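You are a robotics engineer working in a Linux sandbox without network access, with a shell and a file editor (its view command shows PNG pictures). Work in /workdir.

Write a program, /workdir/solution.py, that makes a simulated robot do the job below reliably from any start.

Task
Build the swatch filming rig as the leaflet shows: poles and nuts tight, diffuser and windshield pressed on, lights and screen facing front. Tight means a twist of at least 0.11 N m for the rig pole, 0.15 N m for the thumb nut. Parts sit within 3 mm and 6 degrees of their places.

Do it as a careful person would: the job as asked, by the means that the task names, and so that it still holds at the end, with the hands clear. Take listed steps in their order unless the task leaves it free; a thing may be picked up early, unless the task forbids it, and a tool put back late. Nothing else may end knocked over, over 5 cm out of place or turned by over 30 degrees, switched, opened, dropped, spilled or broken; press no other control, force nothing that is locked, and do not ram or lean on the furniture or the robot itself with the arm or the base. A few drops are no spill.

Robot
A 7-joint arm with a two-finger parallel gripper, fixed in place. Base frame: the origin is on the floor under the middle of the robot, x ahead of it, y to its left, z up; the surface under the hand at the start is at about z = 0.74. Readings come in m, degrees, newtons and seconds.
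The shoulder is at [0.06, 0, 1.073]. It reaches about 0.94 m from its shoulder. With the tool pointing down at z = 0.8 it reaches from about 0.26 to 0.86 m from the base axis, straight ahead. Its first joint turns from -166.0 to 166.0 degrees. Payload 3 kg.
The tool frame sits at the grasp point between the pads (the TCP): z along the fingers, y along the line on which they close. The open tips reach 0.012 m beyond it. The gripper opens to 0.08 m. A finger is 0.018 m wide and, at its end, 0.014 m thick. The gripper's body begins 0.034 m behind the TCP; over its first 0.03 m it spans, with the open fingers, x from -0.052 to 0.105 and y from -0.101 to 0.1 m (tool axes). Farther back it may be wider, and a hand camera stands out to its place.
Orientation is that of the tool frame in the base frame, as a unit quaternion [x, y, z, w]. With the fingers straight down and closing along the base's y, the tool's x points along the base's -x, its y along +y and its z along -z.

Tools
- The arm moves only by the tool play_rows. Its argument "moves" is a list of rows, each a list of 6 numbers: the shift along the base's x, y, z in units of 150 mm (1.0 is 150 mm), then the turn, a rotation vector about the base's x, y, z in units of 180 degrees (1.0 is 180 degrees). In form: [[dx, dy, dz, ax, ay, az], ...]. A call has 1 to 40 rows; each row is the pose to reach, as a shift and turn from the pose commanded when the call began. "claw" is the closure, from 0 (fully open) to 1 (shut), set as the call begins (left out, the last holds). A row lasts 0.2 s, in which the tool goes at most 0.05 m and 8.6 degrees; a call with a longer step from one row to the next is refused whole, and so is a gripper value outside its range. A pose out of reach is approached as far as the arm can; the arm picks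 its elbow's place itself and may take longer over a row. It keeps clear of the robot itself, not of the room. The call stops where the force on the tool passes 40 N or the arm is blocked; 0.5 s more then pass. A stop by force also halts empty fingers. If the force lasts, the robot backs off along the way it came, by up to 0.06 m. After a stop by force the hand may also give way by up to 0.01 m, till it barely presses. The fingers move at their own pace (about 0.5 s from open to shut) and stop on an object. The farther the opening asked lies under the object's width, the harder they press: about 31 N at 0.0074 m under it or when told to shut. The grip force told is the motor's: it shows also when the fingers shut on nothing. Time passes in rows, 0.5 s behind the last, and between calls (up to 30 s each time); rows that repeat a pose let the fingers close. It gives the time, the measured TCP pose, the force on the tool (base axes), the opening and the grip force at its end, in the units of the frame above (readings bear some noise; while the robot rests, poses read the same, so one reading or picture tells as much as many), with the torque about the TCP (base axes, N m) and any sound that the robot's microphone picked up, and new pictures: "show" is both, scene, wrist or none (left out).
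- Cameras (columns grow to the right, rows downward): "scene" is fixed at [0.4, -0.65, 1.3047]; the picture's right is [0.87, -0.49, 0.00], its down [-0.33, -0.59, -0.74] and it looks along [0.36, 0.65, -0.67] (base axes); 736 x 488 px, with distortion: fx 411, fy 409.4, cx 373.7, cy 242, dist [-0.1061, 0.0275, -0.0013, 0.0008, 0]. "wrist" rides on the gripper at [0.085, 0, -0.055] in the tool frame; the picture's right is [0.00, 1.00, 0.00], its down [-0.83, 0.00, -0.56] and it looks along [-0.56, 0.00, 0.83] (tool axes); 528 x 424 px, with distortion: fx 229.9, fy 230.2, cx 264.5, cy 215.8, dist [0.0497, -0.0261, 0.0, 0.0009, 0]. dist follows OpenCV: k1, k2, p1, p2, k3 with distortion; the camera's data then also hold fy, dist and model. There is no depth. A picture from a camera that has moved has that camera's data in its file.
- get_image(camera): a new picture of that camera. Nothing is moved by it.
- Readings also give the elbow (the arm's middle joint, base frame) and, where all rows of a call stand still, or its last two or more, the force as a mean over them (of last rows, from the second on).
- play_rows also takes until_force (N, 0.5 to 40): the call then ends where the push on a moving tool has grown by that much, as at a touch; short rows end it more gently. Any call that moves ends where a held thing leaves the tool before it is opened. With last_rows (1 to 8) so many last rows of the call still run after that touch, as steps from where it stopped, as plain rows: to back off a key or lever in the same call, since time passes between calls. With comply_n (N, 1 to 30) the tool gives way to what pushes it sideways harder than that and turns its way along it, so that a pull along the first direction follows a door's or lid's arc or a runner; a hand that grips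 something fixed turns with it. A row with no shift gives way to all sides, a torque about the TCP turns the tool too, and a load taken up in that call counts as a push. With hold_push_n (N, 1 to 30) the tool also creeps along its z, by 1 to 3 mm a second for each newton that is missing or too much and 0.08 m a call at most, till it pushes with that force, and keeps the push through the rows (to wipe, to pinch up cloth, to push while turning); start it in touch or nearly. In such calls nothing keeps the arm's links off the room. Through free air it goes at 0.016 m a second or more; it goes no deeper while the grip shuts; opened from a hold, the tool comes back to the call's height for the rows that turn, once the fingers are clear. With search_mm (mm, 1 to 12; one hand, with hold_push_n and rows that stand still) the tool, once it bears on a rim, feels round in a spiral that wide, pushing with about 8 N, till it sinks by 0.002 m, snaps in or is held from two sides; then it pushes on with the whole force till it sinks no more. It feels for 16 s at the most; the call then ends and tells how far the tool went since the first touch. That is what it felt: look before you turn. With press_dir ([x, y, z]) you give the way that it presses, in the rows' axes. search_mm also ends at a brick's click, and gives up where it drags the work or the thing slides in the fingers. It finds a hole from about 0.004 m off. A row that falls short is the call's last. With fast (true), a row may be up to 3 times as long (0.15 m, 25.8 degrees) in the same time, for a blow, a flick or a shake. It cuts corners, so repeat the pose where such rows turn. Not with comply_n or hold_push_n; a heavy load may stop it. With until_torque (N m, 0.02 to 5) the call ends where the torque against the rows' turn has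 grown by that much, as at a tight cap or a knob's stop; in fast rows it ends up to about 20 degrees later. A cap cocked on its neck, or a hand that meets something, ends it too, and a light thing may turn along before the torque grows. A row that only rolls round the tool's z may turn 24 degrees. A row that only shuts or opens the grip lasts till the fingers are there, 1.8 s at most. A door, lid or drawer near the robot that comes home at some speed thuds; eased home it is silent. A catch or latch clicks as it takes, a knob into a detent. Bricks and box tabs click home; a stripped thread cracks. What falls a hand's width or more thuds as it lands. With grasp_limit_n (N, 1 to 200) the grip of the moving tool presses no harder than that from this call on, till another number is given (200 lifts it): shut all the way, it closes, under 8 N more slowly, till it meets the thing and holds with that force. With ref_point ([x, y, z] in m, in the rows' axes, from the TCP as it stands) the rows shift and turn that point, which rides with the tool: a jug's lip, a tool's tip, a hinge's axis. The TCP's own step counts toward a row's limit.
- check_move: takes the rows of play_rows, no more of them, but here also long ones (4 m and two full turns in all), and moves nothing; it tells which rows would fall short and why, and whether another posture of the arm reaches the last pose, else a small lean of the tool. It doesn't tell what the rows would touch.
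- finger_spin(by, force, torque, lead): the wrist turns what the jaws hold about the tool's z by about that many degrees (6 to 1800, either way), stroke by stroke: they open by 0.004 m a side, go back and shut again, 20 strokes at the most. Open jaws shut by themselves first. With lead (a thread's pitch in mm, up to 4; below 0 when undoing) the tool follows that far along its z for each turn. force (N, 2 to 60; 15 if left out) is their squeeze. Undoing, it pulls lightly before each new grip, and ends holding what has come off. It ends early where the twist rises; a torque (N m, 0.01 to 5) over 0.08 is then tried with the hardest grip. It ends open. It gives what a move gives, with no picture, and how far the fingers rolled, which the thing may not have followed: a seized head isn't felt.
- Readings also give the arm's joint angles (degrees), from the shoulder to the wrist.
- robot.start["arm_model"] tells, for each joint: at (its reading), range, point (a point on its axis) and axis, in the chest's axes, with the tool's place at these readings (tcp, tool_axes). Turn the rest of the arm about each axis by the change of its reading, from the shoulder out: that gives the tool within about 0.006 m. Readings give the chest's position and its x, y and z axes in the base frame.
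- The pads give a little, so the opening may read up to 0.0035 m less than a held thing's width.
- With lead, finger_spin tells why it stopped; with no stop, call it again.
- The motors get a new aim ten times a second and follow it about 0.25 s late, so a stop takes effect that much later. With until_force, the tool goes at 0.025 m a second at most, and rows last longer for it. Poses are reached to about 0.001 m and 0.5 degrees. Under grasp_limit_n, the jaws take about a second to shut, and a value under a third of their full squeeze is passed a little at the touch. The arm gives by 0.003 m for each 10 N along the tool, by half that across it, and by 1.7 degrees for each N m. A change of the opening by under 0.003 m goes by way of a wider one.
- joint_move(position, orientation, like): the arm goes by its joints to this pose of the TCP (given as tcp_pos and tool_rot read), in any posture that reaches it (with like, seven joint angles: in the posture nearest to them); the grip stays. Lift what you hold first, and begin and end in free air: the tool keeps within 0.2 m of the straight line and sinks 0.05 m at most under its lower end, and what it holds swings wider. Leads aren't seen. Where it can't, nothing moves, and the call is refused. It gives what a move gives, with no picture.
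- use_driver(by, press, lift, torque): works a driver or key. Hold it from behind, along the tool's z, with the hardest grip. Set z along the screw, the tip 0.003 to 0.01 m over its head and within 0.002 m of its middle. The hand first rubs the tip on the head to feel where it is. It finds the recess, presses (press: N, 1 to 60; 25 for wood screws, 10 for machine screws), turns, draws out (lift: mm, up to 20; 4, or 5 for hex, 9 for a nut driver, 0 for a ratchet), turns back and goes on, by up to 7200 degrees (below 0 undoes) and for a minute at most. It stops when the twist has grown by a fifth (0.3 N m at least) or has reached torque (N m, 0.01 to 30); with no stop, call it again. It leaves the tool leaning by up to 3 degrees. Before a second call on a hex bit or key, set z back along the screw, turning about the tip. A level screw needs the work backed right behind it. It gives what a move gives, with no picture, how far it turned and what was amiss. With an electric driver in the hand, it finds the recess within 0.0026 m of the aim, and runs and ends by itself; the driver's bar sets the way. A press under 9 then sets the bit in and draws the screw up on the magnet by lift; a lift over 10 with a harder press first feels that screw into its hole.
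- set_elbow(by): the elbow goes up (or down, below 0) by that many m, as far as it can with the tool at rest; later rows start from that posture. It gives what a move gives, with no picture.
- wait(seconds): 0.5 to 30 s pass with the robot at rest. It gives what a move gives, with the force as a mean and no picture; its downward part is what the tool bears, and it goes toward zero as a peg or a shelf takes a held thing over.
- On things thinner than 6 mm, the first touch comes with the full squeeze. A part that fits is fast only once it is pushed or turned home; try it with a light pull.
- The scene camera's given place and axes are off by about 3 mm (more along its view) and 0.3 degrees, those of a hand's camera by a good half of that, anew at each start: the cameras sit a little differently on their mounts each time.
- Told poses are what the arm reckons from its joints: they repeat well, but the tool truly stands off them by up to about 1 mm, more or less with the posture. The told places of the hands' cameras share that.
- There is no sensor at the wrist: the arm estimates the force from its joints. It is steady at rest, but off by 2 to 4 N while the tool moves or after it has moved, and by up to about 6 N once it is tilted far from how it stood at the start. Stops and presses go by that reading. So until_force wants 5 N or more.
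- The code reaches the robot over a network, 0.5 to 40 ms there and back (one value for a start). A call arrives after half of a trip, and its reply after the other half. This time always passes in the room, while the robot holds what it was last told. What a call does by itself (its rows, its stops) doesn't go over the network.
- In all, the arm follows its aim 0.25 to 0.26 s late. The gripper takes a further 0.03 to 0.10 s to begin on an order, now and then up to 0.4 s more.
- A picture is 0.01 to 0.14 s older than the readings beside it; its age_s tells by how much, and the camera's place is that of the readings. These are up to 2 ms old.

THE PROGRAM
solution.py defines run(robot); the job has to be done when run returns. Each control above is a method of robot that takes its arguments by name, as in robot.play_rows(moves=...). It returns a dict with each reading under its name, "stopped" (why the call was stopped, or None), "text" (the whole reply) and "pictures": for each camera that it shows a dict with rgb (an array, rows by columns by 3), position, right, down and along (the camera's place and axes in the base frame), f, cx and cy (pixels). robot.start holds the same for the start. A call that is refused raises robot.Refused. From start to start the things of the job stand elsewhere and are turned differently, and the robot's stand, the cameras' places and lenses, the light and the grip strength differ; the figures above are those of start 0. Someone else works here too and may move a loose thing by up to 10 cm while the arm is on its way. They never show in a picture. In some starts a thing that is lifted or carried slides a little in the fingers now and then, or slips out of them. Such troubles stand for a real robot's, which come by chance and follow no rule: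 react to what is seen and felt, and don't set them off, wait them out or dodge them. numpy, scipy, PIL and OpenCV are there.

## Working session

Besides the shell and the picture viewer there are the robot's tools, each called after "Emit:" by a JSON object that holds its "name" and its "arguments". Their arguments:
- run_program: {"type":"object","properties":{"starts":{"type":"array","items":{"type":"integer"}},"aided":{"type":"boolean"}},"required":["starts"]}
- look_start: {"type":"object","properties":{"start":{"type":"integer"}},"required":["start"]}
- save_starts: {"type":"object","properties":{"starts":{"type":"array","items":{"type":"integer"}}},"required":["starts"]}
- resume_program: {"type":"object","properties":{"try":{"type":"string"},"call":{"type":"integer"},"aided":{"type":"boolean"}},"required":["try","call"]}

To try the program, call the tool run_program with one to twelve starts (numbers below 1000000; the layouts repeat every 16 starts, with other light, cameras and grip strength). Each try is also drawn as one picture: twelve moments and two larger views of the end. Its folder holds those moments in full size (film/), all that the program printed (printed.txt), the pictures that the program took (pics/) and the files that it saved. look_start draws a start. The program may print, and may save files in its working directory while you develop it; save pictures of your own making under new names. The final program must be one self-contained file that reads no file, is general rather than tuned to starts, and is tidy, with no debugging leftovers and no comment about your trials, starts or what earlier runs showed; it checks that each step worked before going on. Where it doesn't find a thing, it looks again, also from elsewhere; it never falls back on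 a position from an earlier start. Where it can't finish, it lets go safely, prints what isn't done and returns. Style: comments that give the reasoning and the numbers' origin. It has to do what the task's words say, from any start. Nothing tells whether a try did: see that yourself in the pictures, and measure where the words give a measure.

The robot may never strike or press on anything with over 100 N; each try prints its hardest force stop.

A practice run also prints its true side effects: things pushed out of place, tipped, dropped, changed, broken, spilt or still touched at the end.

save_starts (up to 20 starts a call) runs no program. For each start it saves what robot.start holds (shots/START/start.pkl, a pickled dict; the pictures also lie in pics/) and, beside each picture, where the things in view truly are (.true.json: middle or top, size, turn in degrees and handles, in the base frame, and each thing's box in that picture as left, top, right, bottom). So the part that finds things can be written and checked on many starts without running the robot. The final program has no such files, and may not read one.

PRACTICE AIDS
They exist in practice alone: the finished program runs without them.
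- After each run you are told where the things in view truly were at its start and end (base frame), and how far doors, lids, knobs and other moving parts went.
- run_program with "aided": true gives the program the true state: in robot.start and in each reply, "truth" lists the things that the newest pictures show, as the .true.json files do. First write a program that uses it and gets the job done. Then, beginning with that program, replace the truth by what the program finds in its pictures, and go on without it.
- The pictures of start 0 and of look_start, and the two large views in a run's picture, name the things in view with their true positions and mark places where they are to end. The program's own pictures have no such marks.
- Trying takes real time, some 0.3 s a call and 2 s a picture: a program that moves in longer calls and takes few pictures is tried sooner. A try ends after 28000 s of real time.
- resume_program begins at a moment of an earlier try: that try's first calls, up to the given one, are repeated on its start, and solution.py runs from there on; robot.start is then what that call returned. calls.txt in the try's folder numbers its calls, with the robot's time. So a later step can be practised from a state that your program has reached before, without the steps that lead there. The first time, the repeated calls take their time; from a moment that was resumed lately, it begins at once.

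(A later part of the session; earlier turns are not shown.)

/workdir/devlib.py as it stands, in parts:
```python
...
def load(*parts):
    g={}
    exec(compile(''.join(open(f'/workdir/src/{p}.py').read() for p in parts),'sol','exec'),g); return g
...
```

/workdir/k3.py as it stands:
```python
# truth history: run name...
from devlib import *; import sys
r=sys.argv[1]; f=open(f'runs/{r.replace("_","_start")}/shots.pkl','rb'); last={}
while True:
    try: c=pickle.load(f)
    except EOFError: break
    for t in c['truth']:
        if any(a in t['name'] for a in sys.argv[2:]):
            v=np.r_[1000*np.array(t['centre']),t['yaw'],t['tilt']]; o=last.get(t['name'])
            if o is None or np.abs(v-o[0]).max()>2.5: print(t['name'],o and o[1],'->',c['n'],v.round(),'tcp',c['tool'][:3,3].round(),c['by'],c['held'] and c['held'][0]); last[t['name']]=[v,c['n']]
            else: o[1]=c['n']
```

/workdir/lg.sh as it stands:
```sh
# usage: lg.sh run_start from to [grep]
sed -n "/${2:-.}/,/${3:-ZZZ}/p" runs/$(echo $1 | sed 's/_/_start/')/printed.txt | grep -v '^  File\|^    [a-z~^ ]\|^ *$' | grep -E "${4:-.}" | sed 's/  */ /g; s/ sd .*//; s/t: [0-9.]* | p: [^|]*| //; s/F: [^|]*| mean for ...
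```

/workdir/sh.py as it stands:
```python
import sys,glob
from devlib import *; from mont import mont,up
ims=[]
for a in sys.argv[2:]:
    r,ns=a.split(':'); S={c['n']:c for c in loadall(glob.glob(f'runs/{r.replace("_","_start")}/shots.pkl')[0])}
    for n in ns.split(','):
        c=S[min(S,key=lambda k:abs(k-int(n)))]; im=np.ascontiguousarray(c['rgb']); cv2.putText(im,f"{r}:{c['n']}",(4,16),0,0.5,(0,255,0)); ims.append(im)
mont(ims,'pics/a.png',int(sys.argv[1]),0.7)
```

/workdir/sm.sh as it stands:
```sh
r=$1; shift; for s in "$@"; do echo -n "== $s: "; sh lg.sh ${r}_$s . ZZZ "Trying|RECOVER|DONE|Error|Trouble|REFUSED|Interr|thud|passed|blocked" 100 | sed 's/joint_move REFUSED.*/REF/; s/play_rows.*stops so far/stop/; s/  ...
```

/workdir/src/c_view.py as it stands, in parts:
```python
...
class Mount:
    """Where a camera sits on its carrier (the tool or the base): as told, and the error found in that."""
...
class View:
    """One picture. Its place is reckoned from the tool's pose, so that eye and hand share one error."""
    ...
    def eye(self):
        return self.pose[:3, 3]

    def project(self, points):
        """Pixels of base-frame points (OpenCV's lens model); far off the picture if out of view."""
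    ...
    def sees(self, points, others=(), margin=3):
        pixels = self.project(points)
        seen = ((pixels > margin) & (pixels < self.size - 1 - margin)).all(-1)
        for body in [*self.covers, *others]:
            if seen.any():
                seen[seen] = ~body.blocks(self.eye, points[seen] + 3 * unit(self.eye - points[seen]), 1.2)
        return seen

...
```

View /workdir/pics/a.png

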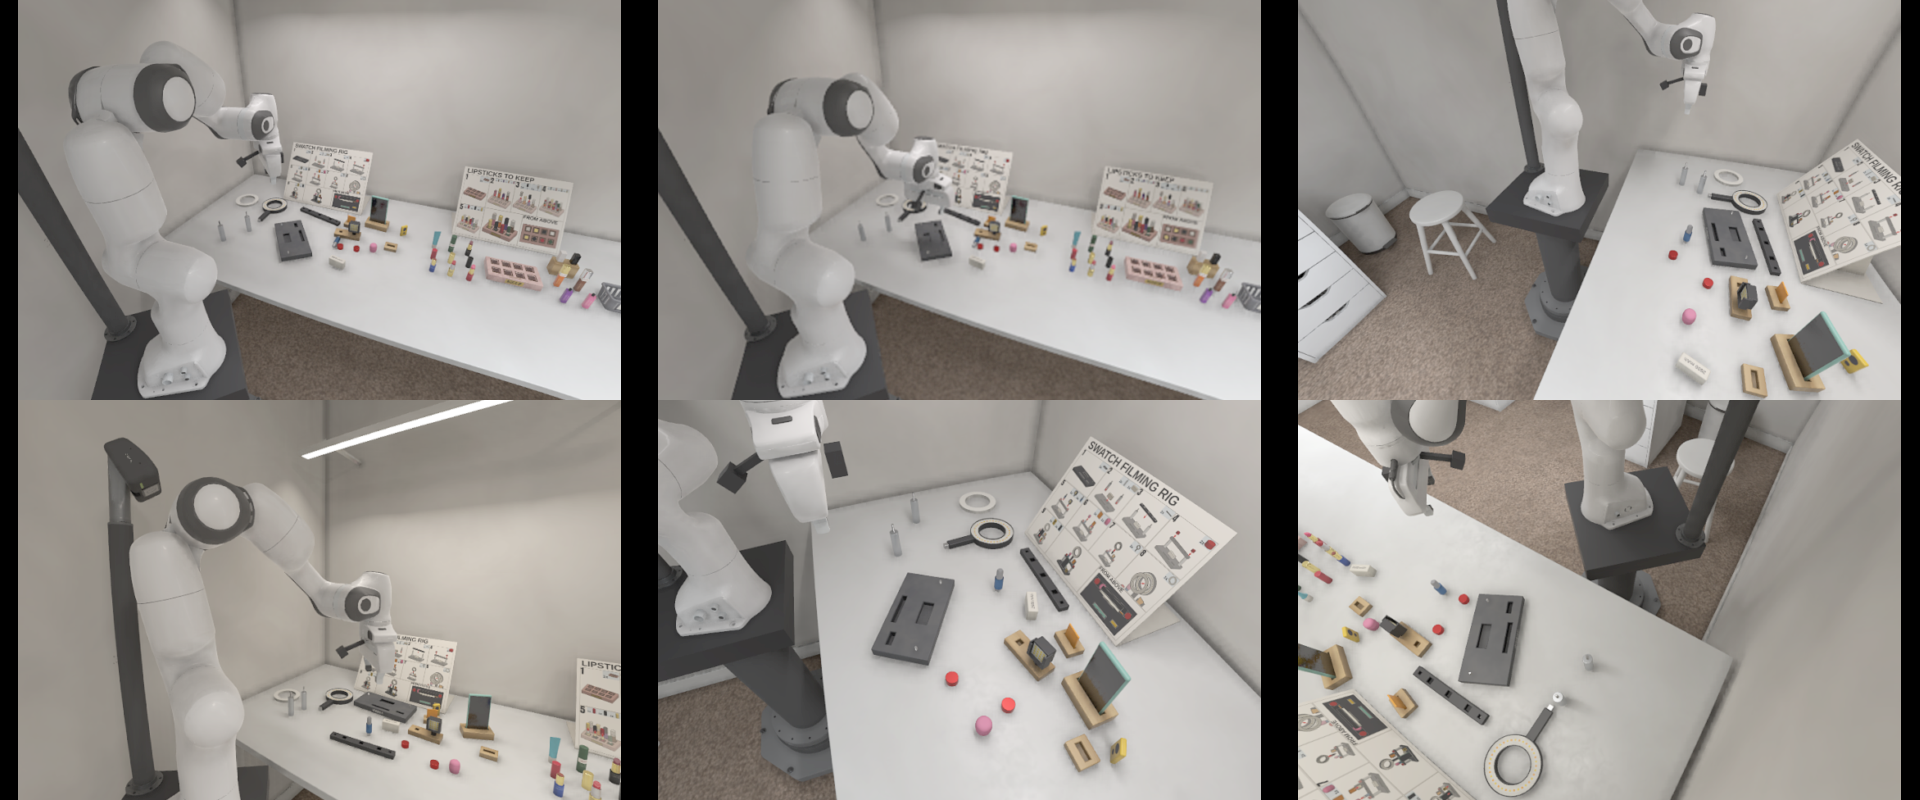

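```bash
cd /workdir; cat > x1.py <<'E'
from u0 import *
ims=[]
for st in sorted(int(d) for d in os.listdir('shots') if d.isdigit()):
    s=pickle.load(open(f'shots/{st}/start.pkl','rb')); c=s['pictures']['scene']; v=View(c,Mount(c,np.eye(4)),np.eye(4))
    P=np.array([(-130,170,z) for z in range(740,1700,40)],float)
    if v.sees(P[:3]).all() and len(ims)<6:
        im=(255*(np.array(c['rgb'])/255)**.6).astype(np.uint8).copy()
        for p in v.project(P).reshape(-1,2): cv2.circle(im,tuple(map(int,p)),2,(255,0,0),-1)
        for x in range(-250,1,50):
            for y in range(50,301,50): p=v.project(np.array([[x,y,740.]])).reshape(2); cv2.circle(im,tuple(map(int,p)),1,(0,255,0),-1)
        ims.append(im); print(st,c['position'],s['chest position'])
ims=[cv2.resize(i,(736,488)) for i in ims]+[np.zeros((488,736,3),np.uint8)]*6
cv2.imwrite('pics/a.png',np.vstack([np.hstack(ims[:2]),np.hstack(ims[2:4]),np.hstack(ims[4:6])])[...,::-1])
E
python3 x1.py
```

```text
1 [ 0.22 -0.5   1.3 ] [-0.0002, 0.0001, 1.0732]
2 [ 0.22 -0.5   1.46] [0.0, 0.0001, 1.0732]
4 [ 0.4  -0.65  1.47] [-0.0, 0.0, 1.0731]
5 [0.05 0.5  1.47] [-0.0, 0.0001, 1.0731]
7 [0.4  0.65 1.46] [-0.0001, -0.0, 1.0731]
8 [ 0.05 -0.5   1.46] [-0.0001, -0.0001, 1.0731]
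```

View /workdir/pics/a.png

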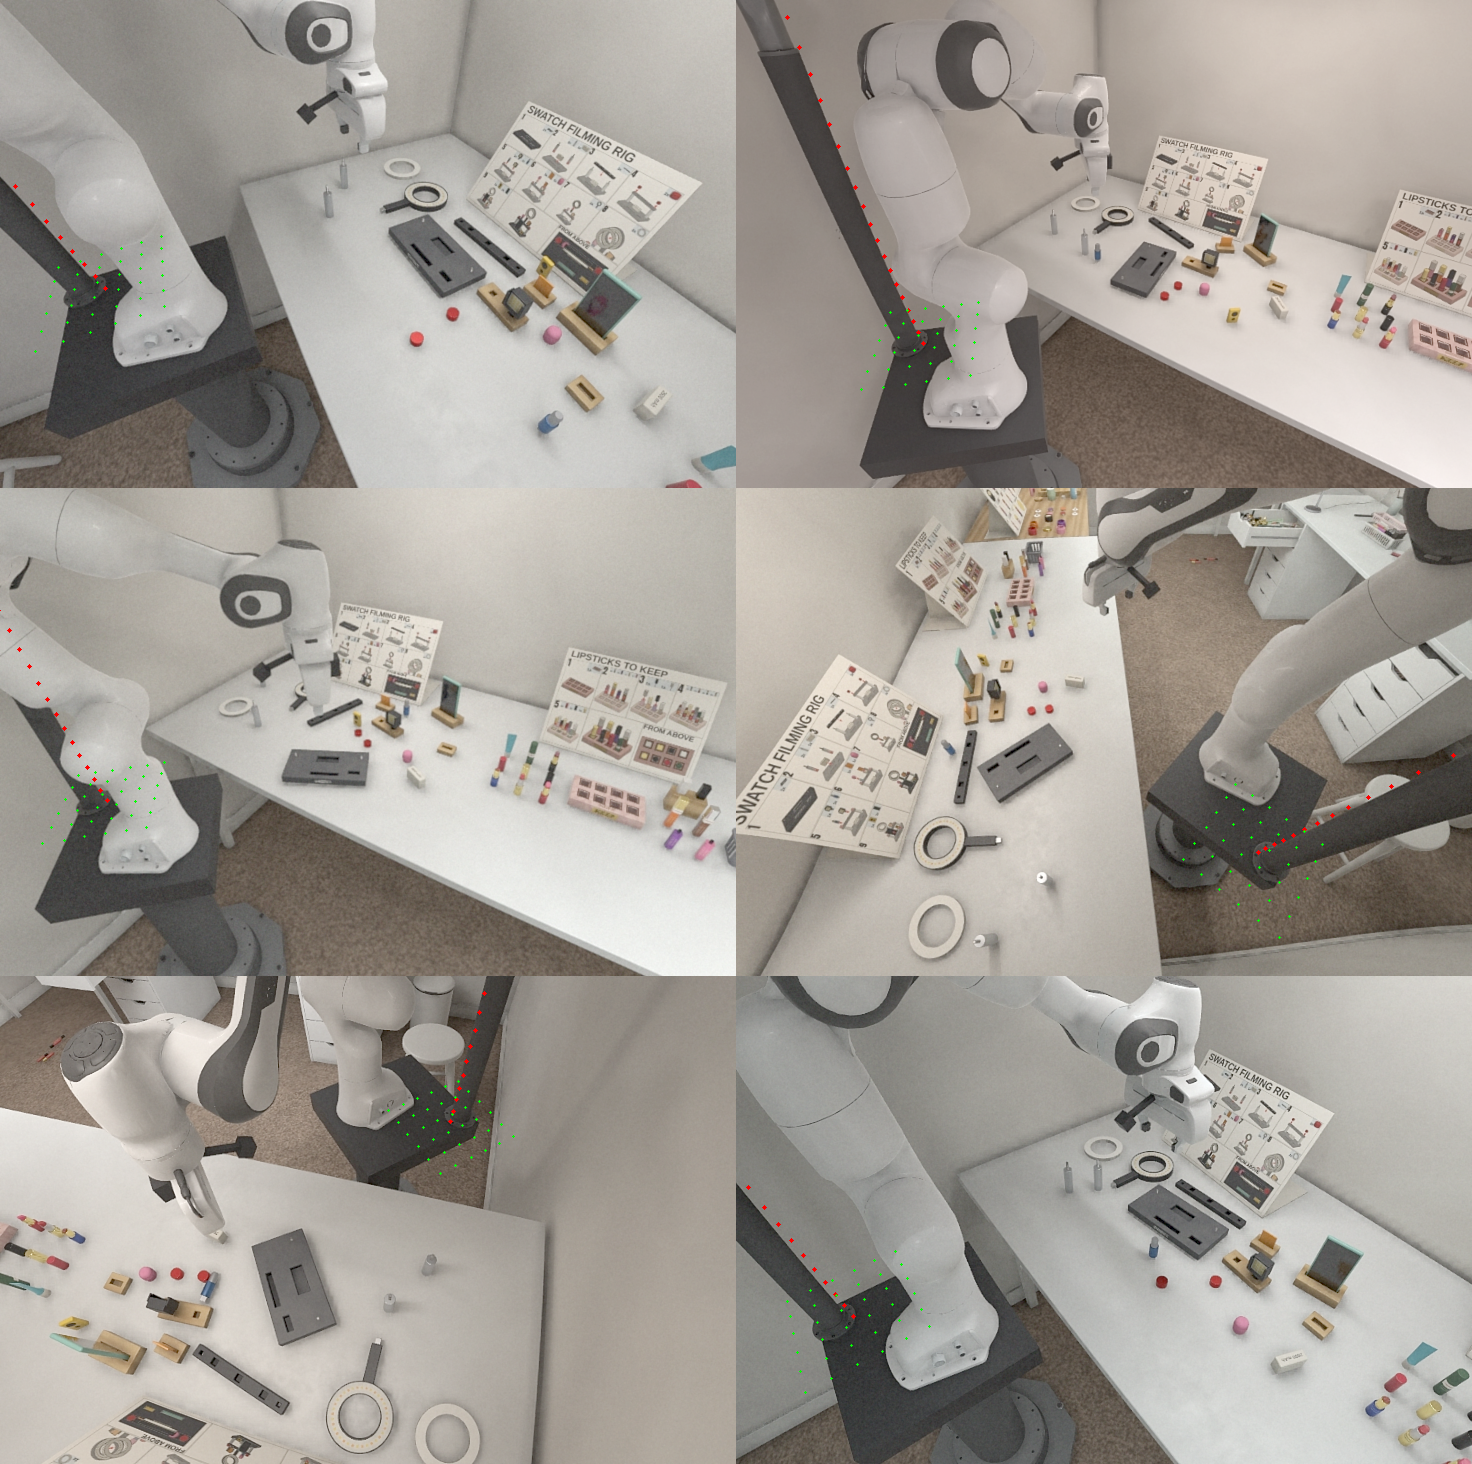

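```bash
cd /workdir; sh sm.sh 042 108 110 127 105; sh lg.sh 042_108 "." "ZZZ" "." 200 | grep -B14 -A8 "! 313"; echo ......;  sh lg.sh 042_108 "STEP phone" "ZZZ" "pick|down|Trying|slide|look|set|TRUE" 150 | head -70
```

```text
== 108:  ! 313 stop: 1, the hardest at 40 N | row 4: t;arm fell short (row 4: the force on the tool passed its limit at 40 N (the readin 314; ! 586 REF;phone didn't go in 713;phone didn't go in 854;DONE 942 04:19:53;

== 110: phone can't be placed as it is held 587;DONE 736 04:14:34;

== 127: diffuser ring slipped out of the grip 498;arm fell short (the held thing left the tool; the commanded pose is now the measu 499;diffuser ring slipped out of the grip 538;arm fell short (the held thing left the tool; the commanded pose is now the measu 539;DONE 703 04:12:54;

== 105:  ! 198 joint_move F: [-1.4, 0.4, -2.4] | gap: 0.0 | heard: thud | stopped: the held thing left the t;cross bar slipped out of the grip 198;cross bar is nowhere to be seen 280;colour filter can't be placed as it is held 598; ! 728 joint_move F: [-0.8, -0.8, -1.6] | gap: 0.0 | heard: thud;ring light slipped out of the grip 728;arm fell short (the held thing left the tool; the commanded pose is now the measu 729; ! 764 REF; ! 806 REF; ! 858 REF; ! 899 REF; ! 901 REF; ! 905 REF;DONE 935 04:22:46;

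 fit MICROPHONE 1 4 [-0.04 0.05 0.03 0. -0. -0. ]
 look 304 held true-est [0.24 0.26 0.44] tilt 0 est 0 gap 20.1
 look 306 held true-est [ 0.09 -0.8 28.73] tilt 2 est 0 gap 14.9
 slide microphone 0.56 0.19 / 0.06 0.16 way 19.2 [ 3.6 -0.1 11.5] [ 0.1 -18.3 0. ]
 fit None 1 2 [ 0.19 -0.25 -0.09 0.01 -0.04 0. ]
 peg 306 true 72.0 est 31
 look 309 held true-est [-0.71 -0.55 28.53] tilt 2 est 0 gap 14.9
 look 311 held true-est [-0.95 -0.73 28.83] tilt 2 est 0 gap 14.9
 slide microphone 0.58 0.16 / 0.10 0.23 way 15.2 [-4. -0.1 11. ] [ 0.1 9.5 -0. ]
 fit None 1 4 [ 0.12 -0.15 -0.13 0.05 -0.06 -0. ]
 peg 311 true 82.0 est 8
 confirm 311 *foot=62
 fit FOOT 8 5 [ 0.09 -0.19 -0. -0. -0. -0. ]
 fit BAR 1 5 [-0.05 -0.06 -0.02 -0. -0. 0.05]
 ! 313 play_rows F: [1.0, -0.8, 3.6] | gap: 0.0151 | stops so far: 1, the hardest at 40 N | row 4: the force on the tool passed its limit at 40 N (the readings are from after the stop); the c
Trying again: the arm fell short (row 4: the force on the tool passed its limit at 40 N (the readings are from after the stop); the commanded pose is now the measured one).
RECOVER 314
 look 321 held true-est [-0.09 -0.08 20.04] tilt 1 est 0 gap 15.1
 look 323 held true-est [ 0.01 -0.08 19.64] tilt 1 est 0 gap 15.1
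 slide microphone 0.51 0.13 / 0.14 0.52 way 19.1 [ 1.1 -0.1 17.2] [ 0.1 -8.1 -0. ]
 fit None 1 2 [ 0.58 -0.11 -0.2 0.07 0.62 0.01]
 peg 323 true 37.0 est 88
 look 326 held true-est [-0.66 0.66 2.2 ] tilt 6 est 0 gap 15.1
......
 pick phone 613 cost 1.6 tilt 30 gap 80 [ -0. -1. 137.] [ 13. 63. 2. 52. 30. 51. -72.] None False
 look 629 held true-est [ 0.68 -1.22 -0.29] tilt 0 est 0 gap 73.8
 look 634 held true-est [10.85 -0.1 18.9 ] tilt 0 est 0 gap 73.2
 look 636 held true-est [10.99 -0.04 18.59] tilt 0 est 0 gap 73.2
 slide phone 0.51 0.37 / 0.39 0.43 way 2.3 [ 1.5 -0. 1.8] [ 0. -0.1 0. ]
 down 639 [ 0.34 0.23 21.51] [ 0.11 -0.12 0.25] F: [0.6, -1.1, 0.4] | gap: 0.0732 | stops so far: 1, the hardest at 40 N | row 4: FORCE
 look 640 held true-est [10.47 -0.33 18.89] tilt 0 est 0 gap 73.2
 down true-goal [ 0.39 0.64 -0.08] -48.0 0 ('foot', ([ 0.87, 0.34, -0.58]), -48.0, 0)
 down 643 [-0.12 -0.69 21.41] [ 0.03 -0.09 -0.4 ] F: [-0.1, -1.2, -0.7] | gap: 0.0732 | stops so far: 1, the hardest at 40 N | row 6: FORCE
 look 644 held true-est [10.22 -0.73 18.92] tilt 0 est 0 gap 73.2
 down true-goal [ 1.14 -0.02 -0.08] -49.0 0 ('foot', ([ 0.87, 0.34, -0.58]), -48.0, 0)
 down 647 [-0.39 1.34 21.4 ] [-0.09 0.19 0.11] F: [0.2, -0.2, 0.6] | gap: 0.0732 | stops so far: 1, the hardest at 40 N | row 6: FORCE
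 look 648 held true-est [10.93 -0.19 18.5 ] tilt 0 est 0 gap 73.2
 down true-goal [-1.02 0.56 -0.08] -48.0 0 ('foot', ([ 0.87, 0.34, -0.58]), -48.0, 0)
 down 651 [ 0.61 -1.36 21.3 ] [-0.09 0.19 0.11] F: [1.2, -2.1, -0.9] | gap: 0.0732 | stops so far: 1, the hardest at 40 N | row 7: FORCE
 look 652 held true-est [10.41 -1.08 18.68] tilt 0 est 0 gap 73.2
 down true-goal [ 2.55 0.06 -0.08] -48.0 0 ('foot', ([ 0.87, 0.34, -0.58]), -48.0, 0)
 down 655 [-0.79 0.64 21.4 ] [-0.09 0.19 0.11] F: [-0.9, -2.2, 0.4] | gap: 0.0732 | stops so far: 1, the hardest at 40 N | row 6: FORCE
 look 656 held true-est [ 9.62 -0.6 19.25] tilt 0 est 0 gap 73.2
 down true-goal [-0.36 1.31 -0.08] -48.0 0 ('foot', ([ 0.87, 0.34, -0.58]), -48.0, 0)
 down 659 [ 1.58 0.57 21.32] [ 0.39 -0.34 -0.44] F: [-0.8, 0.7, 0.1] | gap: 0.0732 | stops so far: 1, the hardest at 40 N | row 6: FORCE
 look 660 held true-est [10.45 -0.37 18.68] tilt 0 est 1 gap 73.2
 down true-goal [ 1.05 1.39 -0.08] -49.0 0 ('foot', ([ 0.87, 0.34, -0.58]), -48.0, 0)
 down 663 [-0.17 -0.51 21.51] [-0.2 -0.24 0.17] F: [-1.3, -1.8, -0.7] | gap: 0.0732 | stops so far: 1, the hardest at 40 N | row 6: FORCE
 look 664 held true-est [10.44 0.27 18.9 ] tilt 0 est 0 gap 73.2
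 down true-goal [-0.28 -0.1 -0.08] -48.0 0 ('foot', ([ 0.87, 0.34, -0.58]), -48.0, 0)
 down 667 [-1.49 -0.86 21.2 ] [-0.09 0.19 0.11] F: [0.6, 1.1, -0.3] | gap: 0.0732 | stops so far: 1, the hardest at 40 N | row 7: FORCE
 look 668 held true-est [10. -0.77 18.8 ] tilt 0 est 0 gap 73.2
 down true-goal [ 0.47 -0.77 -0.08] -48.0 0 ('foot', ([ 0.87, 0.34, -0.58]), -48.0, 0)
 down 671 [ 1.77 1.49 21.41] [ 0.18 -0.21 0.14] F: [-0.3, -3.0, -1.3] | gap: 0.0732 | stops so far: 1, the hardest at 40 N | row 7: FORCE
 look 672 held true-est [10.75 -0.25 18.61] tilt 0 est 0 gap 73.2
 down true-goal [ 0.31 2.05 -0.08] -48.0 0 ('foot', ([ 0.87, 0.34, -0.58]), -48.0, 0)
 down 675 [-2.03 -2.83 21.4 ] [-0.29 0.42 -0.42] F: [2.9, -0.1, -0.3] | gap: 0.0732 | stops so far: 1, the hardest at 40 N | row 6: FORCE
 look 676 held true-est [ 8.76 -1.04 19.72] tilt 1 est 1 gap 73.2
 down true-goal [ 1.88 -0.69 -0.08] -49.0 1 ('foot', ([ 0.87, 0.34, -0.58]), -48.0, 0)
 down 679 [ 1.02 2.4 21.21] [ 0.14 -0.11 0.15] F: [-0.8, -0.7, 0.0] | gap: 0.0732 | stops so far: 1, the hardest at 40 N | row 6: FORCE
 look 680 held true-est [10.84 0.02 18.33] tilt 0 est 0 gap 73.2
 down true-goal [-1.11 1.97 -0.08] -48.0 0 ('foot', ([ 0.87, 0.34, -0.58]), -48.0, 0)
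 down 683 [ 2.02 0.4 21.31] [ 0.14 -0.11 0.15] F: [-2.0, -0.8, -0.6] | gap: 0.0732 | stops so far: 1, the hardest at 40 N | row 7: FORCE
 look 684 held true-est [11.46 -0.72 18.08] tilt 1 est 0 gap 73.2
 down true-goal [ 1.8 0.73 -0.08] -48.0 1 ('foot', ([ 0.87, 0.34, -0.58]), -48.0, 0)
 down 687 [-2.83 -0.71 21.4 ] [-0.11 0.33 -0.02] F: [0.3, -1.1, 0.2] | gap: 0.0732 | stops so far: 1, the hardest at 40 N | row 6: FORCE
 look 688 held true-est [ 9.48 -0.28 19.32] tilt 1 est 0 gap 73.2
 down true-goal [-0.94 -0.85 -0.08] -48.0 1 ('foot', ([ 0.87, 0.34, -0.58]), -48.0, 0)
 down 691 [ 1.24 -1.67 21.51] [-0.18 -0.2 0.02] F: [-0.1, 0.8, 1.4] | gap: 0.0732 | stops so far: 1, the hardest at 40 N | row 5: FORCE
 look 692 held true-est [ 9.98 0.03 19.17] tilt 1 est 0 gap 73.2
 down true-goal [ 1.8 0.73 -0.08] -48.0 1 ('foot', ([ 0.87, 0.34, -0.58]), -48.0, 0)
 down 695 [ 0.04 1.96 21.51] [ 0.21 -0.2 0.03] F: [-0.7, -0.8, -0.9] | gap: 0.0732 | stops so far: 1, the hardest at 40 N | row 6: FORCE
 look 696 held true-est [11.24 -0.39 18.44] tilt 0 est 0 gap 73.2
 down true-goal [-1.02 0.56 -0.08] -48.0 0 ('foot', ([ 0.87, 0.34, -0.58]), -48.0, 0)
 down 699 [ 1.05 -1.21 21.5 ] [-0.15 0.05 0.07] F: [0.0, -1.8, 0.9] | gap: 0.0732 | stops so far: 1, the hardest at 40 N | row 5: FORCE
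 look 700 held true-est [10.83 -1.02 18.67] tilt 0 est 0 gap 73.2
 down true-goal [ 2.55 0.06 -0.08] -48.0 0 ('foot', ([ 0.87, 0.34, -0.58]), -48.0, 0)
 down 703 [-1.73 0.39 21.4 ] [-0.11 0.33 -0.02] F: [0.2, -1.2, -0.5] | gap: 0.0732 | stops so far: 1, the hardest at 40 N | row 7: FORCE
 look 704 held true-est [10.18 -1.04 18.92] tilt 0 est 0 gap 73.2
 down true-goal [-0.28 -0.1 -0.08] -48.0 0 ('foot', ([ 0.87, 0.34, -0.58]), -48.0, 0)
 down 707 [ 1.94 -0.26 21.52] [ 0.29 -0.41 0.01] F: [-0.4, -0.1, -0.4] | gap: 0.0732 | stops so far: 1, the hardest at 40 N | row 6: FORCE
 look 708 held true-est [10.89 -0.37 18.66] tilt 0 est 1 gap 73.2
 down true-goal [ 1.8 0.73 -0.08] -48.0 0 ('foot', ([ 0.87, 0.34, -0.58]), -48.0, 0)
 down 711 [-1.42 0.86 21.5 ] [-0.17 0.16 -0.02] F: [0.1, 0.2, 1.2] | gap: 0.0732 | stops so far: 1, the hardest at 40 N | row 5: FORCE
 look 712 held true-est [10.71 0.08 18.74] tilt 0 est 0 gap 73.2
 down true-goal [-1.69 -0.19 -0.08] -48.0 0 ('foot', ([ 0.87, 0.34, -0.58]), -48.0, 0)
Trying again: the phone didn't go in.
 look 718 held true-est [ 9.85 -0.08 19.35] tilt 0 est 0 gap 73.2
 look 720 held true-est [ 9.42 0.11 19.36] tilt 1 est 0 gap 73.2
 slide phone 0.51 0.24 / 0.31 0.42 way 13.2 [ 3.4 0. 12.3] [-0.1 3. 0.1]
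 look 723 held true-est [4.08 0.43 8.34] tilt 4 est 0 gap 73.2
 look 725 held true-est [4.1 0.16 8.57] tilt 4 est 0 gap 73.2
 slide phone 0.53 0.69 / 0.40 0.72 way 10.5 [ 7.4 -0.1 5.8] [-0. -3.5 -0.1]
 look 728 held true-est [0.49 0.76 0.67] tilt 0 est 0 gap 73.2
```

```bash
cd /workdir; sh lg.sh 042_108 "look 728" "ZZZ" "pick|down|Trying|slide|look|set|TRUE" 130 | head -24; echo ....; sh lg.sh 042_110 "STEP phone" "RECOVER" "pick|down|Trying|slide|look|set|TRUE" 130 | tail -8; echo ...;  sh lg.sh 042_127 "STEP diffuser" "STEP shut" "pick|down|Trying|slide|look|set|TRUE|!" 170 | head -30; cat w7.py
```

```text
 look 728 held true-est [0.49 0.76 0.67] tilt 0 est 0 gap 73.2
 look 730 held true-est [0.83 0.19 0.71] tilt 0 est 0 gap 73.2
 slide phone 0.77 0.74 / 0.73 0.78 way 0.7 [ 0.4 -0. 0.3] [ 0. -0.2 -0.1]
 set 731 [ 0.2 -0.08 0.73] [-0.04 -0.2 -0.01] F: [-0.7, -0.3, -0.8] | gap: 0.0732 | stops so far: 1, the hardest at 40 N
 set true-goal [-0. 0. 7.] 150.0 0 ('foot', ([ 0.87, 0.34, -0.58]), -48.0, 0)
 TRUE MOVE 734 phone [867. 251. 819.] [460. 380. 813.] 0 tcp [467. 392. 919.]
 pick phone 753 cost 1.5 tilt 30 gap 80 [ 0. -2. 120.] [ 46. 33. -0. 101. -7. 75. -191.] None False
 look 769 held true-est [0.07 0.5 0.45] tilt 0 est 0 gap 73.8
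 look 775 held true-est [10.45 -0.78 17.66] tilt 0 est 0 gap 73.8
 look 777 held true-est [10.37 -0.18 17.6 ] tilt 0 est 0 gap 73.8
 slide phone 0.63 0.31 / 0.34 0.42 way 6.3 [ 4.3 -0. 4.5] [-0. -0.5 0. ]
 down 780 [-0.04 0.19 20.71] [-0.11 0.09 0.04] F: [1.0, 0.8, -0.2] | gap: 0.0738 | stops so far: 1, the hardest at 40 N | row 5: F
 look 781 held true-est [10.61 -0.89 17.69] tilt 0 est 0 gap 73.8
 down true-goal [ 0.7 -0.07 0.09] -48.0 0 ('foot', ([ 0.48, 0.29, -0.41]), -48.0, 0)
 down 784 [-0.25 0.02 20.82] [ 0.05 -0. 0.09] F: [-0.3, -1.0, -0.8] | gap: 0.0738 | stops so far: 1, the hardest at 40 N | row 3: 
 look 785 held true-est [10.93 -0.18 17.62] tilt 0 est 0 gap 73.8
 down true-goal [ 0.04 -0.81 0.09] -48.0 0 ('foot', ([ 0.48, 0.29, -0.41]), -48.0, 0)
 down 788 [-0.34 0.29 20.61] [-0.11 0.09 0.04] F: [-1.0, -1.2, -1.5] | gap: 0.0738 | stops so far: 1, the hardest at 40 N | row 6:
 look 789 held true-est [10.42 -1.17 17.68] tilt 0 est 0 gap 73.8
 down true-goal [ 0.7 -0.07 0.09] -48.0 0 ('foot', ([ 0.48, 0.29, -0.41]), -48.0, 0)
 down 792 [ 0.85 -1.58 20.82] [ 0.05 -0. 0.09] F: [-0.7, 0.6, -0.1] | gap: 0.0738 | stops so far: 1, the hardest at 40 N | row 6: 
 look 793 held true-est [10.01 -0.34 18.16] tilt 0 est 0 gap 73.8
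 down true-goal [2.12 0.02 0.09] -48.0 0 ('foot', ([ 0.48, 0.29, -0.41]), -48.0, 0)
 down 796 [-0.35 1.52 20.72] [ 0.05 -0. 0.09] F: [-2.0, 0.5, 0.4] | gap: 0.0738 | stops so far: 1, the hardest at 40 N | row 6: FO
....
...
 pick diffuser ring 484 cost 8.0 tilt 15 gap 30 [-43. -26. 18.] [ 73. 79. 1. 39. 13. 52. -54.] None False
 look 497 held true-est [-1.31 -0.01 -0.05] tilt 0 est 0 gap 17.9
Trying again: the diffuser ring slipped out of the grip.
 ! 499 joint_move F: [0.2, 1.5, -0.7] | gap: 0.0 | stopped: the held thing left the tool; the commanded pose is now the measured one
Trying again: the arm fell short (the held thing left the tool; the commanded pose is now the measured one).
 pick diffuser ring 521 cost 8.2 tilt 15 gap 30 [ 24. -44. 18.] [ 72. 77. -1. 42. -12. 50. -131.] None False
 look 537 held true-est [2.4 0.75 0.44] tilt 0 est 0 gap 17.7
Trying again: the diffuser ring slipped out of the grip.
 ! 539 joint_move F: [2.8, -1.2, -1.4] | gap: 0.0 | stopped: the held thing left the tool; the commanded pose is now the measured one
Trying again: the arm fell short (the held thing left the tool; the commanded pose is now the measured one).
 pick diffuser ring 563 cost 7.6 tilt 15 gap 30 [-43. -26. 18.] [ 73. 78. 1. 42. 13. 51. -54.] None False
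 look 578 held true-est [-1.5 -0.09 0.2 ] tilt 0 est 0 gap 17.9
 look 581 held true-est [-1.22 0.5 0.99] tilt 89 est 90 gap 16.9
 look 583 held true-est [-1.04 0.69 0.63] tilt 89 est 90 gap 17.1
 slide diffuser ring 0.36 0.39 / 0.39 0.72 way 2.6 [-1.7 1. -0.6] [ 0.6 -0.7 1.5]
 look 586 held true-est [-0.83 -0.84 1.38] tilt 90 est 90 gap 17.1
 look 588 held true-est [-1.05 -0.07 2.11] tilt 90 est 90 gap 17.1
 slide diffuser ring 0.69 0.69 / 0.69 0.70 way 2.0 [-1.6 0. 0.5] [0.4 0.1 1.6]
 down 591 [22.32 -6.61 2.11] [0.59 1.76 0.12] F: [-1.2, -1.2, -0.5] | gap: 0.0171 | row 7: FORCE
 look 592 held true-est [-0.83 -0.62 1.59] tilt 88 est 88 gap 17.1
 TRUE MOVE 592 ring light [457. 348. 948.] [473. 343. 948.] 80 tcp [ 435. 306. 1008.]
 down true-goal [-0.62 24.57 0.93] 176.0 88 ('foot', ([ 0.11, 1.12, -0.48]), -107.0, 0)
 TRUE MOVE 596 diffuser ring [318. 824. 745.] [464. 345. 992.] 81 tcp [ 408. 314. 1008.]
 ! 604 play_rows mF: [-1.18, 0.02, -0.72] | gap: 0.0268 | heard: snap
from u0 import *
import itertools
for r in sys.argv[1:]:
    S=loadall(f'runs/{r.replace("_","_start")}/shots.pkl')
    for k,grp in itertools.groupby(S,lambda c:c['held'] and c['held'][0]):
        grp=list(grp)
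        if not k or k!=os.environ.get("K",k): continue
        def mk(c):
            m=Mount(c,c['tool']); m.told=c['mount']; return View(c,m,np.eye(4),[Body(hand_in_view(round(c['gap'])),np.eye(4))])
        L=[c for c in grp if c.get('by')=='bring'][:2]
        if len(L)<2: continue
        H=Body(SHAPES[k],grp[0]['held'][1] if k!='MICROPHONE' else L[1]['held'][1]); downs=[-grp[0]['tool'][2,:3],-L[0]['tool'][2,:3]]; downs=downs[:1+(angle(*downs)>20)]
        def tr(c):
            b=Body(H.shape,c['tool']@H.pose); T=[t for t in c['truth'] if t['name']==H.shape.name]
            if not T: return np.full(4,np.nan)
            t=min(T,key=lambda t:norm(1000*np.array(t['centre'])-b.middle)); return np.r_[(1000*np.array(t['centre'])-b.middle)@c['tool'][:3,:3],t['tilt']-angle(b.pose[:3,2],Z)]
        t=time.time(); print(r,L[0]['n'],'true',(tr(L[1])-tr(grp[0])).round(),end='')
        ch=slide_in_hand(H,mk(grp[0]),list(map(mk,L)),downs)
        if ch is not None: print('      ==> MOVED',(carry(ch,H.middle)-H.middle).round(1),'%.0fs'%(time.time()-t))
```

```bash
cd /workdir; python3 - <<'E'
import glob,re,collections,numpy as np
G=collections.defaultdict(list)
for f in glob.glob('runs/0[34]*/printed.txt'):
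    k=None
    for l in open(f):
        m=re.match(r' pick ([a-z ]+) \d+ .*gap (\d+)',l)
        if m: k=m.groups()
        m=re.search(r'look \d+ held .* gap ([\d.]+)',l)
        if m and k: G[k].append(float(m[1]))
for k in sorted(G): print(k,len(G[k]),np.percentile(G[k],[0,5,50,95,100]).round(1))
E
```

```text
('battery pack', '35') 90 [22.3 22.3 22.6 22.6 22.6]
('battery pack', '72') 41 [59.5 59.5 59.6 59.8 59.8]
('colour filter', '15') 91 [2.4 2.4 2.5 2.8 2.8]
('colour filter', '50') 33 [37.1 37.1 37.2 37.4 37.4]
('cross bar', '38') 214 [25.1 25.4 25.6 25.9 26. ]
('diffuser ring', '30') 102 [16.2 16.3 17.6 18.  18.3]
('fill light', '58') 125 [45.2 45.2 45.5 45.9 45.9]
('foam windshield', '40') 109 [26.1 26.1 26.7 27.1 27.2]
('microphone', '33') 160 [14.9 19.7 20.1 20.5 20.5]
('phone', '80') 161 [73.2 73.2 73.8 74.  74. ]
('rig pole', '34') 210 [20.5 21.  21.4 21.7 21.8]
('ring light', '34') 29 [21.5 21.5 21.6 21.8 21.8]
('ring light', '36') 134 [23.1 24.4 24.8 25.  25.1]
('shutter remote', '22') 24 [9.6 9.6 9.9 9.9 9.9]
('shutter remote', '42') 123 [29.  29.  29.3 29.6 29.8]
('shutter remote', '44') 18 [ 9.5  9.5  9.7 10.  10. ]
('thumb nut', '38') 232 [24.  24.3 24.7 25.1 25.3]
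```

```bash
cd /workdir; grep -h "pick diffuser" runs/0{37,38,42}_*/printed.txt | sed 's/  */ /g' | cut -c1-110; sed -n '494,499p' runs/042_start127/calls.txt;  python3 k3.py 042_127 "diffuser ring" | tail -12; python3 sh.py 3 042_127:493,495,497,533,535,537; sh lg.sh 042_110 "pick phone" "RECOVER" "pick|down|Trying|slide|look|set|TRUE" 130 | head -8
```

```text
 pick diffuser ring 538 cost 2.7 tilt 0 gap 30 [ 25. -43. 15.] [ 19. 58. -0. 75. 0. 46. -191.] None False
 pick diffuser ring 575 cost 2.7 tilt 0 gap 30 [-50. 0. 15.] [ 18. 42. -0. 108. -0. 30. -72.] None False
 pick diffuser ring 644 cost 2.0 tilt 0 gap 30 [-48. -13. 15.] [ 75. 66. -0. 60. -0. 54. -30.] None False
 pick diffuser ring 553 cost 3.7 tilt 0 gap 30 [-13. -48. 15.] [71. 71. -0. 52. -0. 57. 86.] None False
 pick diffuser ring 581 cost 8.6 tilt 8 gap 30 [ 0. -50. 16.] [27. 59. 0. 73. 4. 55. 24.] None False
 pick diffuser ring 470 cost 5.6 tilt 0 gap 30 [-50. 0. 15.] [ 31. 43. -0. 106. 0. 31. -59.] None False
 pick diffuser ring 494 cost 5.6 tilt 0 gap 30 [-50. -0. 15.] [ 28. 51. -0. 89. 0. 40. -62.] None False
 pick diffuser ring 487 cost 14.6 tilt 45 gap 30 [ 42. -27. 18.] [ 72. 64. -10. 87. -4. -15. -164.] None False
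 pick diffuser ring 713 cost 9.6 tilt 15 gap 30 [ 36. -35. 18.] [71. 52. 0. 86. 7. 57. 21.] None False
 pick diffuser ring 472 cost 7.9 tilt 15 gap 30 [-43. -26. 18.] [ 73. 79. 1. 40. 13. 52. -54.] None False
 pick diffuser ring 499 cost 2.5 tilt 0 gap 30 [-25. -43. 15.] [ 72. 67. -0. 59. -0. 54. 102.] None False
 pick diffuser ring 535 cost 2.5 tilt 0 gap 30 [ 35. -35. 15.] [67. 66. 0. 61. 0. 53. 22.] None False
 pick diffuser ring 471 cost 8.4 tilt 22 gap 30 [ 24. -44. 18.] [ 68. 75. -1. 50. -20. 39. 51.] None False
 pick diffuser ring 518 cost 2.1 tilt 0 gap 30 [-50. -0. 15.] [ 25. 44. -0. 103. 0. 33. -65.] None False
 pick diffuser ring 459 cost 2.1 tilt 0 gap 30 [-48. -13. 15.] [ 75. 66. -0. 60. 0. 54. -30.] None False
 pick diffuser ring 445 cost 6.0 tilt 0 gap 30 [-50. 0. 15.] [ 31. 43. -0. 106. 0. 31. -59.] None False
 pick diffuser ring 785 cost 8.6 tilt 7 gap 30 [ 25. -43. 16.] [ 63. 49. 0. 92. 5. 46. -151.] None False
 pick diffuser ring 525 cost 10.1 tilt 15 gap 30 [ 48. -14. 18.] [ 72. 46. 0. 105. 2. 14. -185.] None False
 pick diffuser ring 521 cost 7.6 tilt 0 gap 30 [ 48. -13. 15.] [ 13. 67. -0. 58. -0. 54. -62.] None False
 pick diffuser ring 484 cost 8.0 tilt 15 gap 30 [-43. -26. 18.] [ 73. 79. 1. 39. 13. 52. -54.] None False
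 pick diffuser ring 521 cost 8.2 tilt 15 gap 30 [ 24. -44. 18.] [ 72. 77. -1. 42. -12. 50. -131.] None False
 pick diffuser ring 563 cost 7.6 tilt 15 gap 30 [-43. -26. 18.] [ 73. 78. 1. 42. 13. 51. -54.] None False
494 1188.4 s get_image
495 1189.3 s play_rows
496 1190.4 s play_rows
497 1190.4 s get_image
498 1191.8 s play_rows
499 1192.7 s joint_move
diffuser ring None -> 3 [318. 824. 745.  97.   0.] tcp [ 476.   92. 1060.] look_round None
diffuser ring 497 -> 502 [313. 824. 745.  99.   0.] tcp [ 296.  701. 1060.] look_round None
diffuser ring 578 -> 581 [389. 368. 989. 111.  89.] tcp [ 362.  327. 1004.] bring DIFFUSER
diffuser ring 581 -> 583 [422. 357. 989. 117.  89.] tcp [ 396.  316. 1004.] bring DIFFUSER
diffuser ring 583 -> 586 [ 390.  369.  989. -142.   90.] tcp [ 364.  328. 1005.] bring DIFFUSER
diffuser ring 586 -> 588 [ 424.  357.  988. -131.   90.] tcp [ 398.  317. 1004.] bring DIFFUSER
diffuser ring 588 -> 592 [461. 347. 991. 176.  88.] tcp [ 435.  306. 1008.] note DIFFUSER
diffuser ring 592 -> 596 [464. 345. 992. 156.  81.] tcp [ 408.  314. 1008.] hang_diffuser None
diffuser ring 598 -> 609 [446. 351. 990.  72.  90.] tcp [ 452.  349. 1066.] back_off None
 pick phone 566 cost 5.2 tilt 30 gap 80 [ 0. -2. 140.] [-41. 52. 2. 73. 32. 35. -63.] None False
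 look 579 held true-est [ 0.79 -1.08 -0.59] tilt 0 est 0 gap 73.8
 look 584 held true-est [ 0.63 -1.03 -0.51] tilt 0 est 0 gap 73.8
 look 586 held true-est [ 0.2 -0.44 -0.04] tilt 0 est 0 gap 73.8
 slide phone 0.50 0.48 / 0.62 0.75 way 1.5 [-0.3 -0. 0. ] [-0.1 0.8 -0.1]
Trying again: the phone can't be placed as it is held.
 pick phone 614 cost 5.2 tilt 30 gap 80 [ 0. -2. 140.] [ 17. 21. -0. 119. -6. 70. -188.] None False
 look 629 held true-est [-1.05 1.58 0.34] tilt 0 est 0 gap 73.8
```

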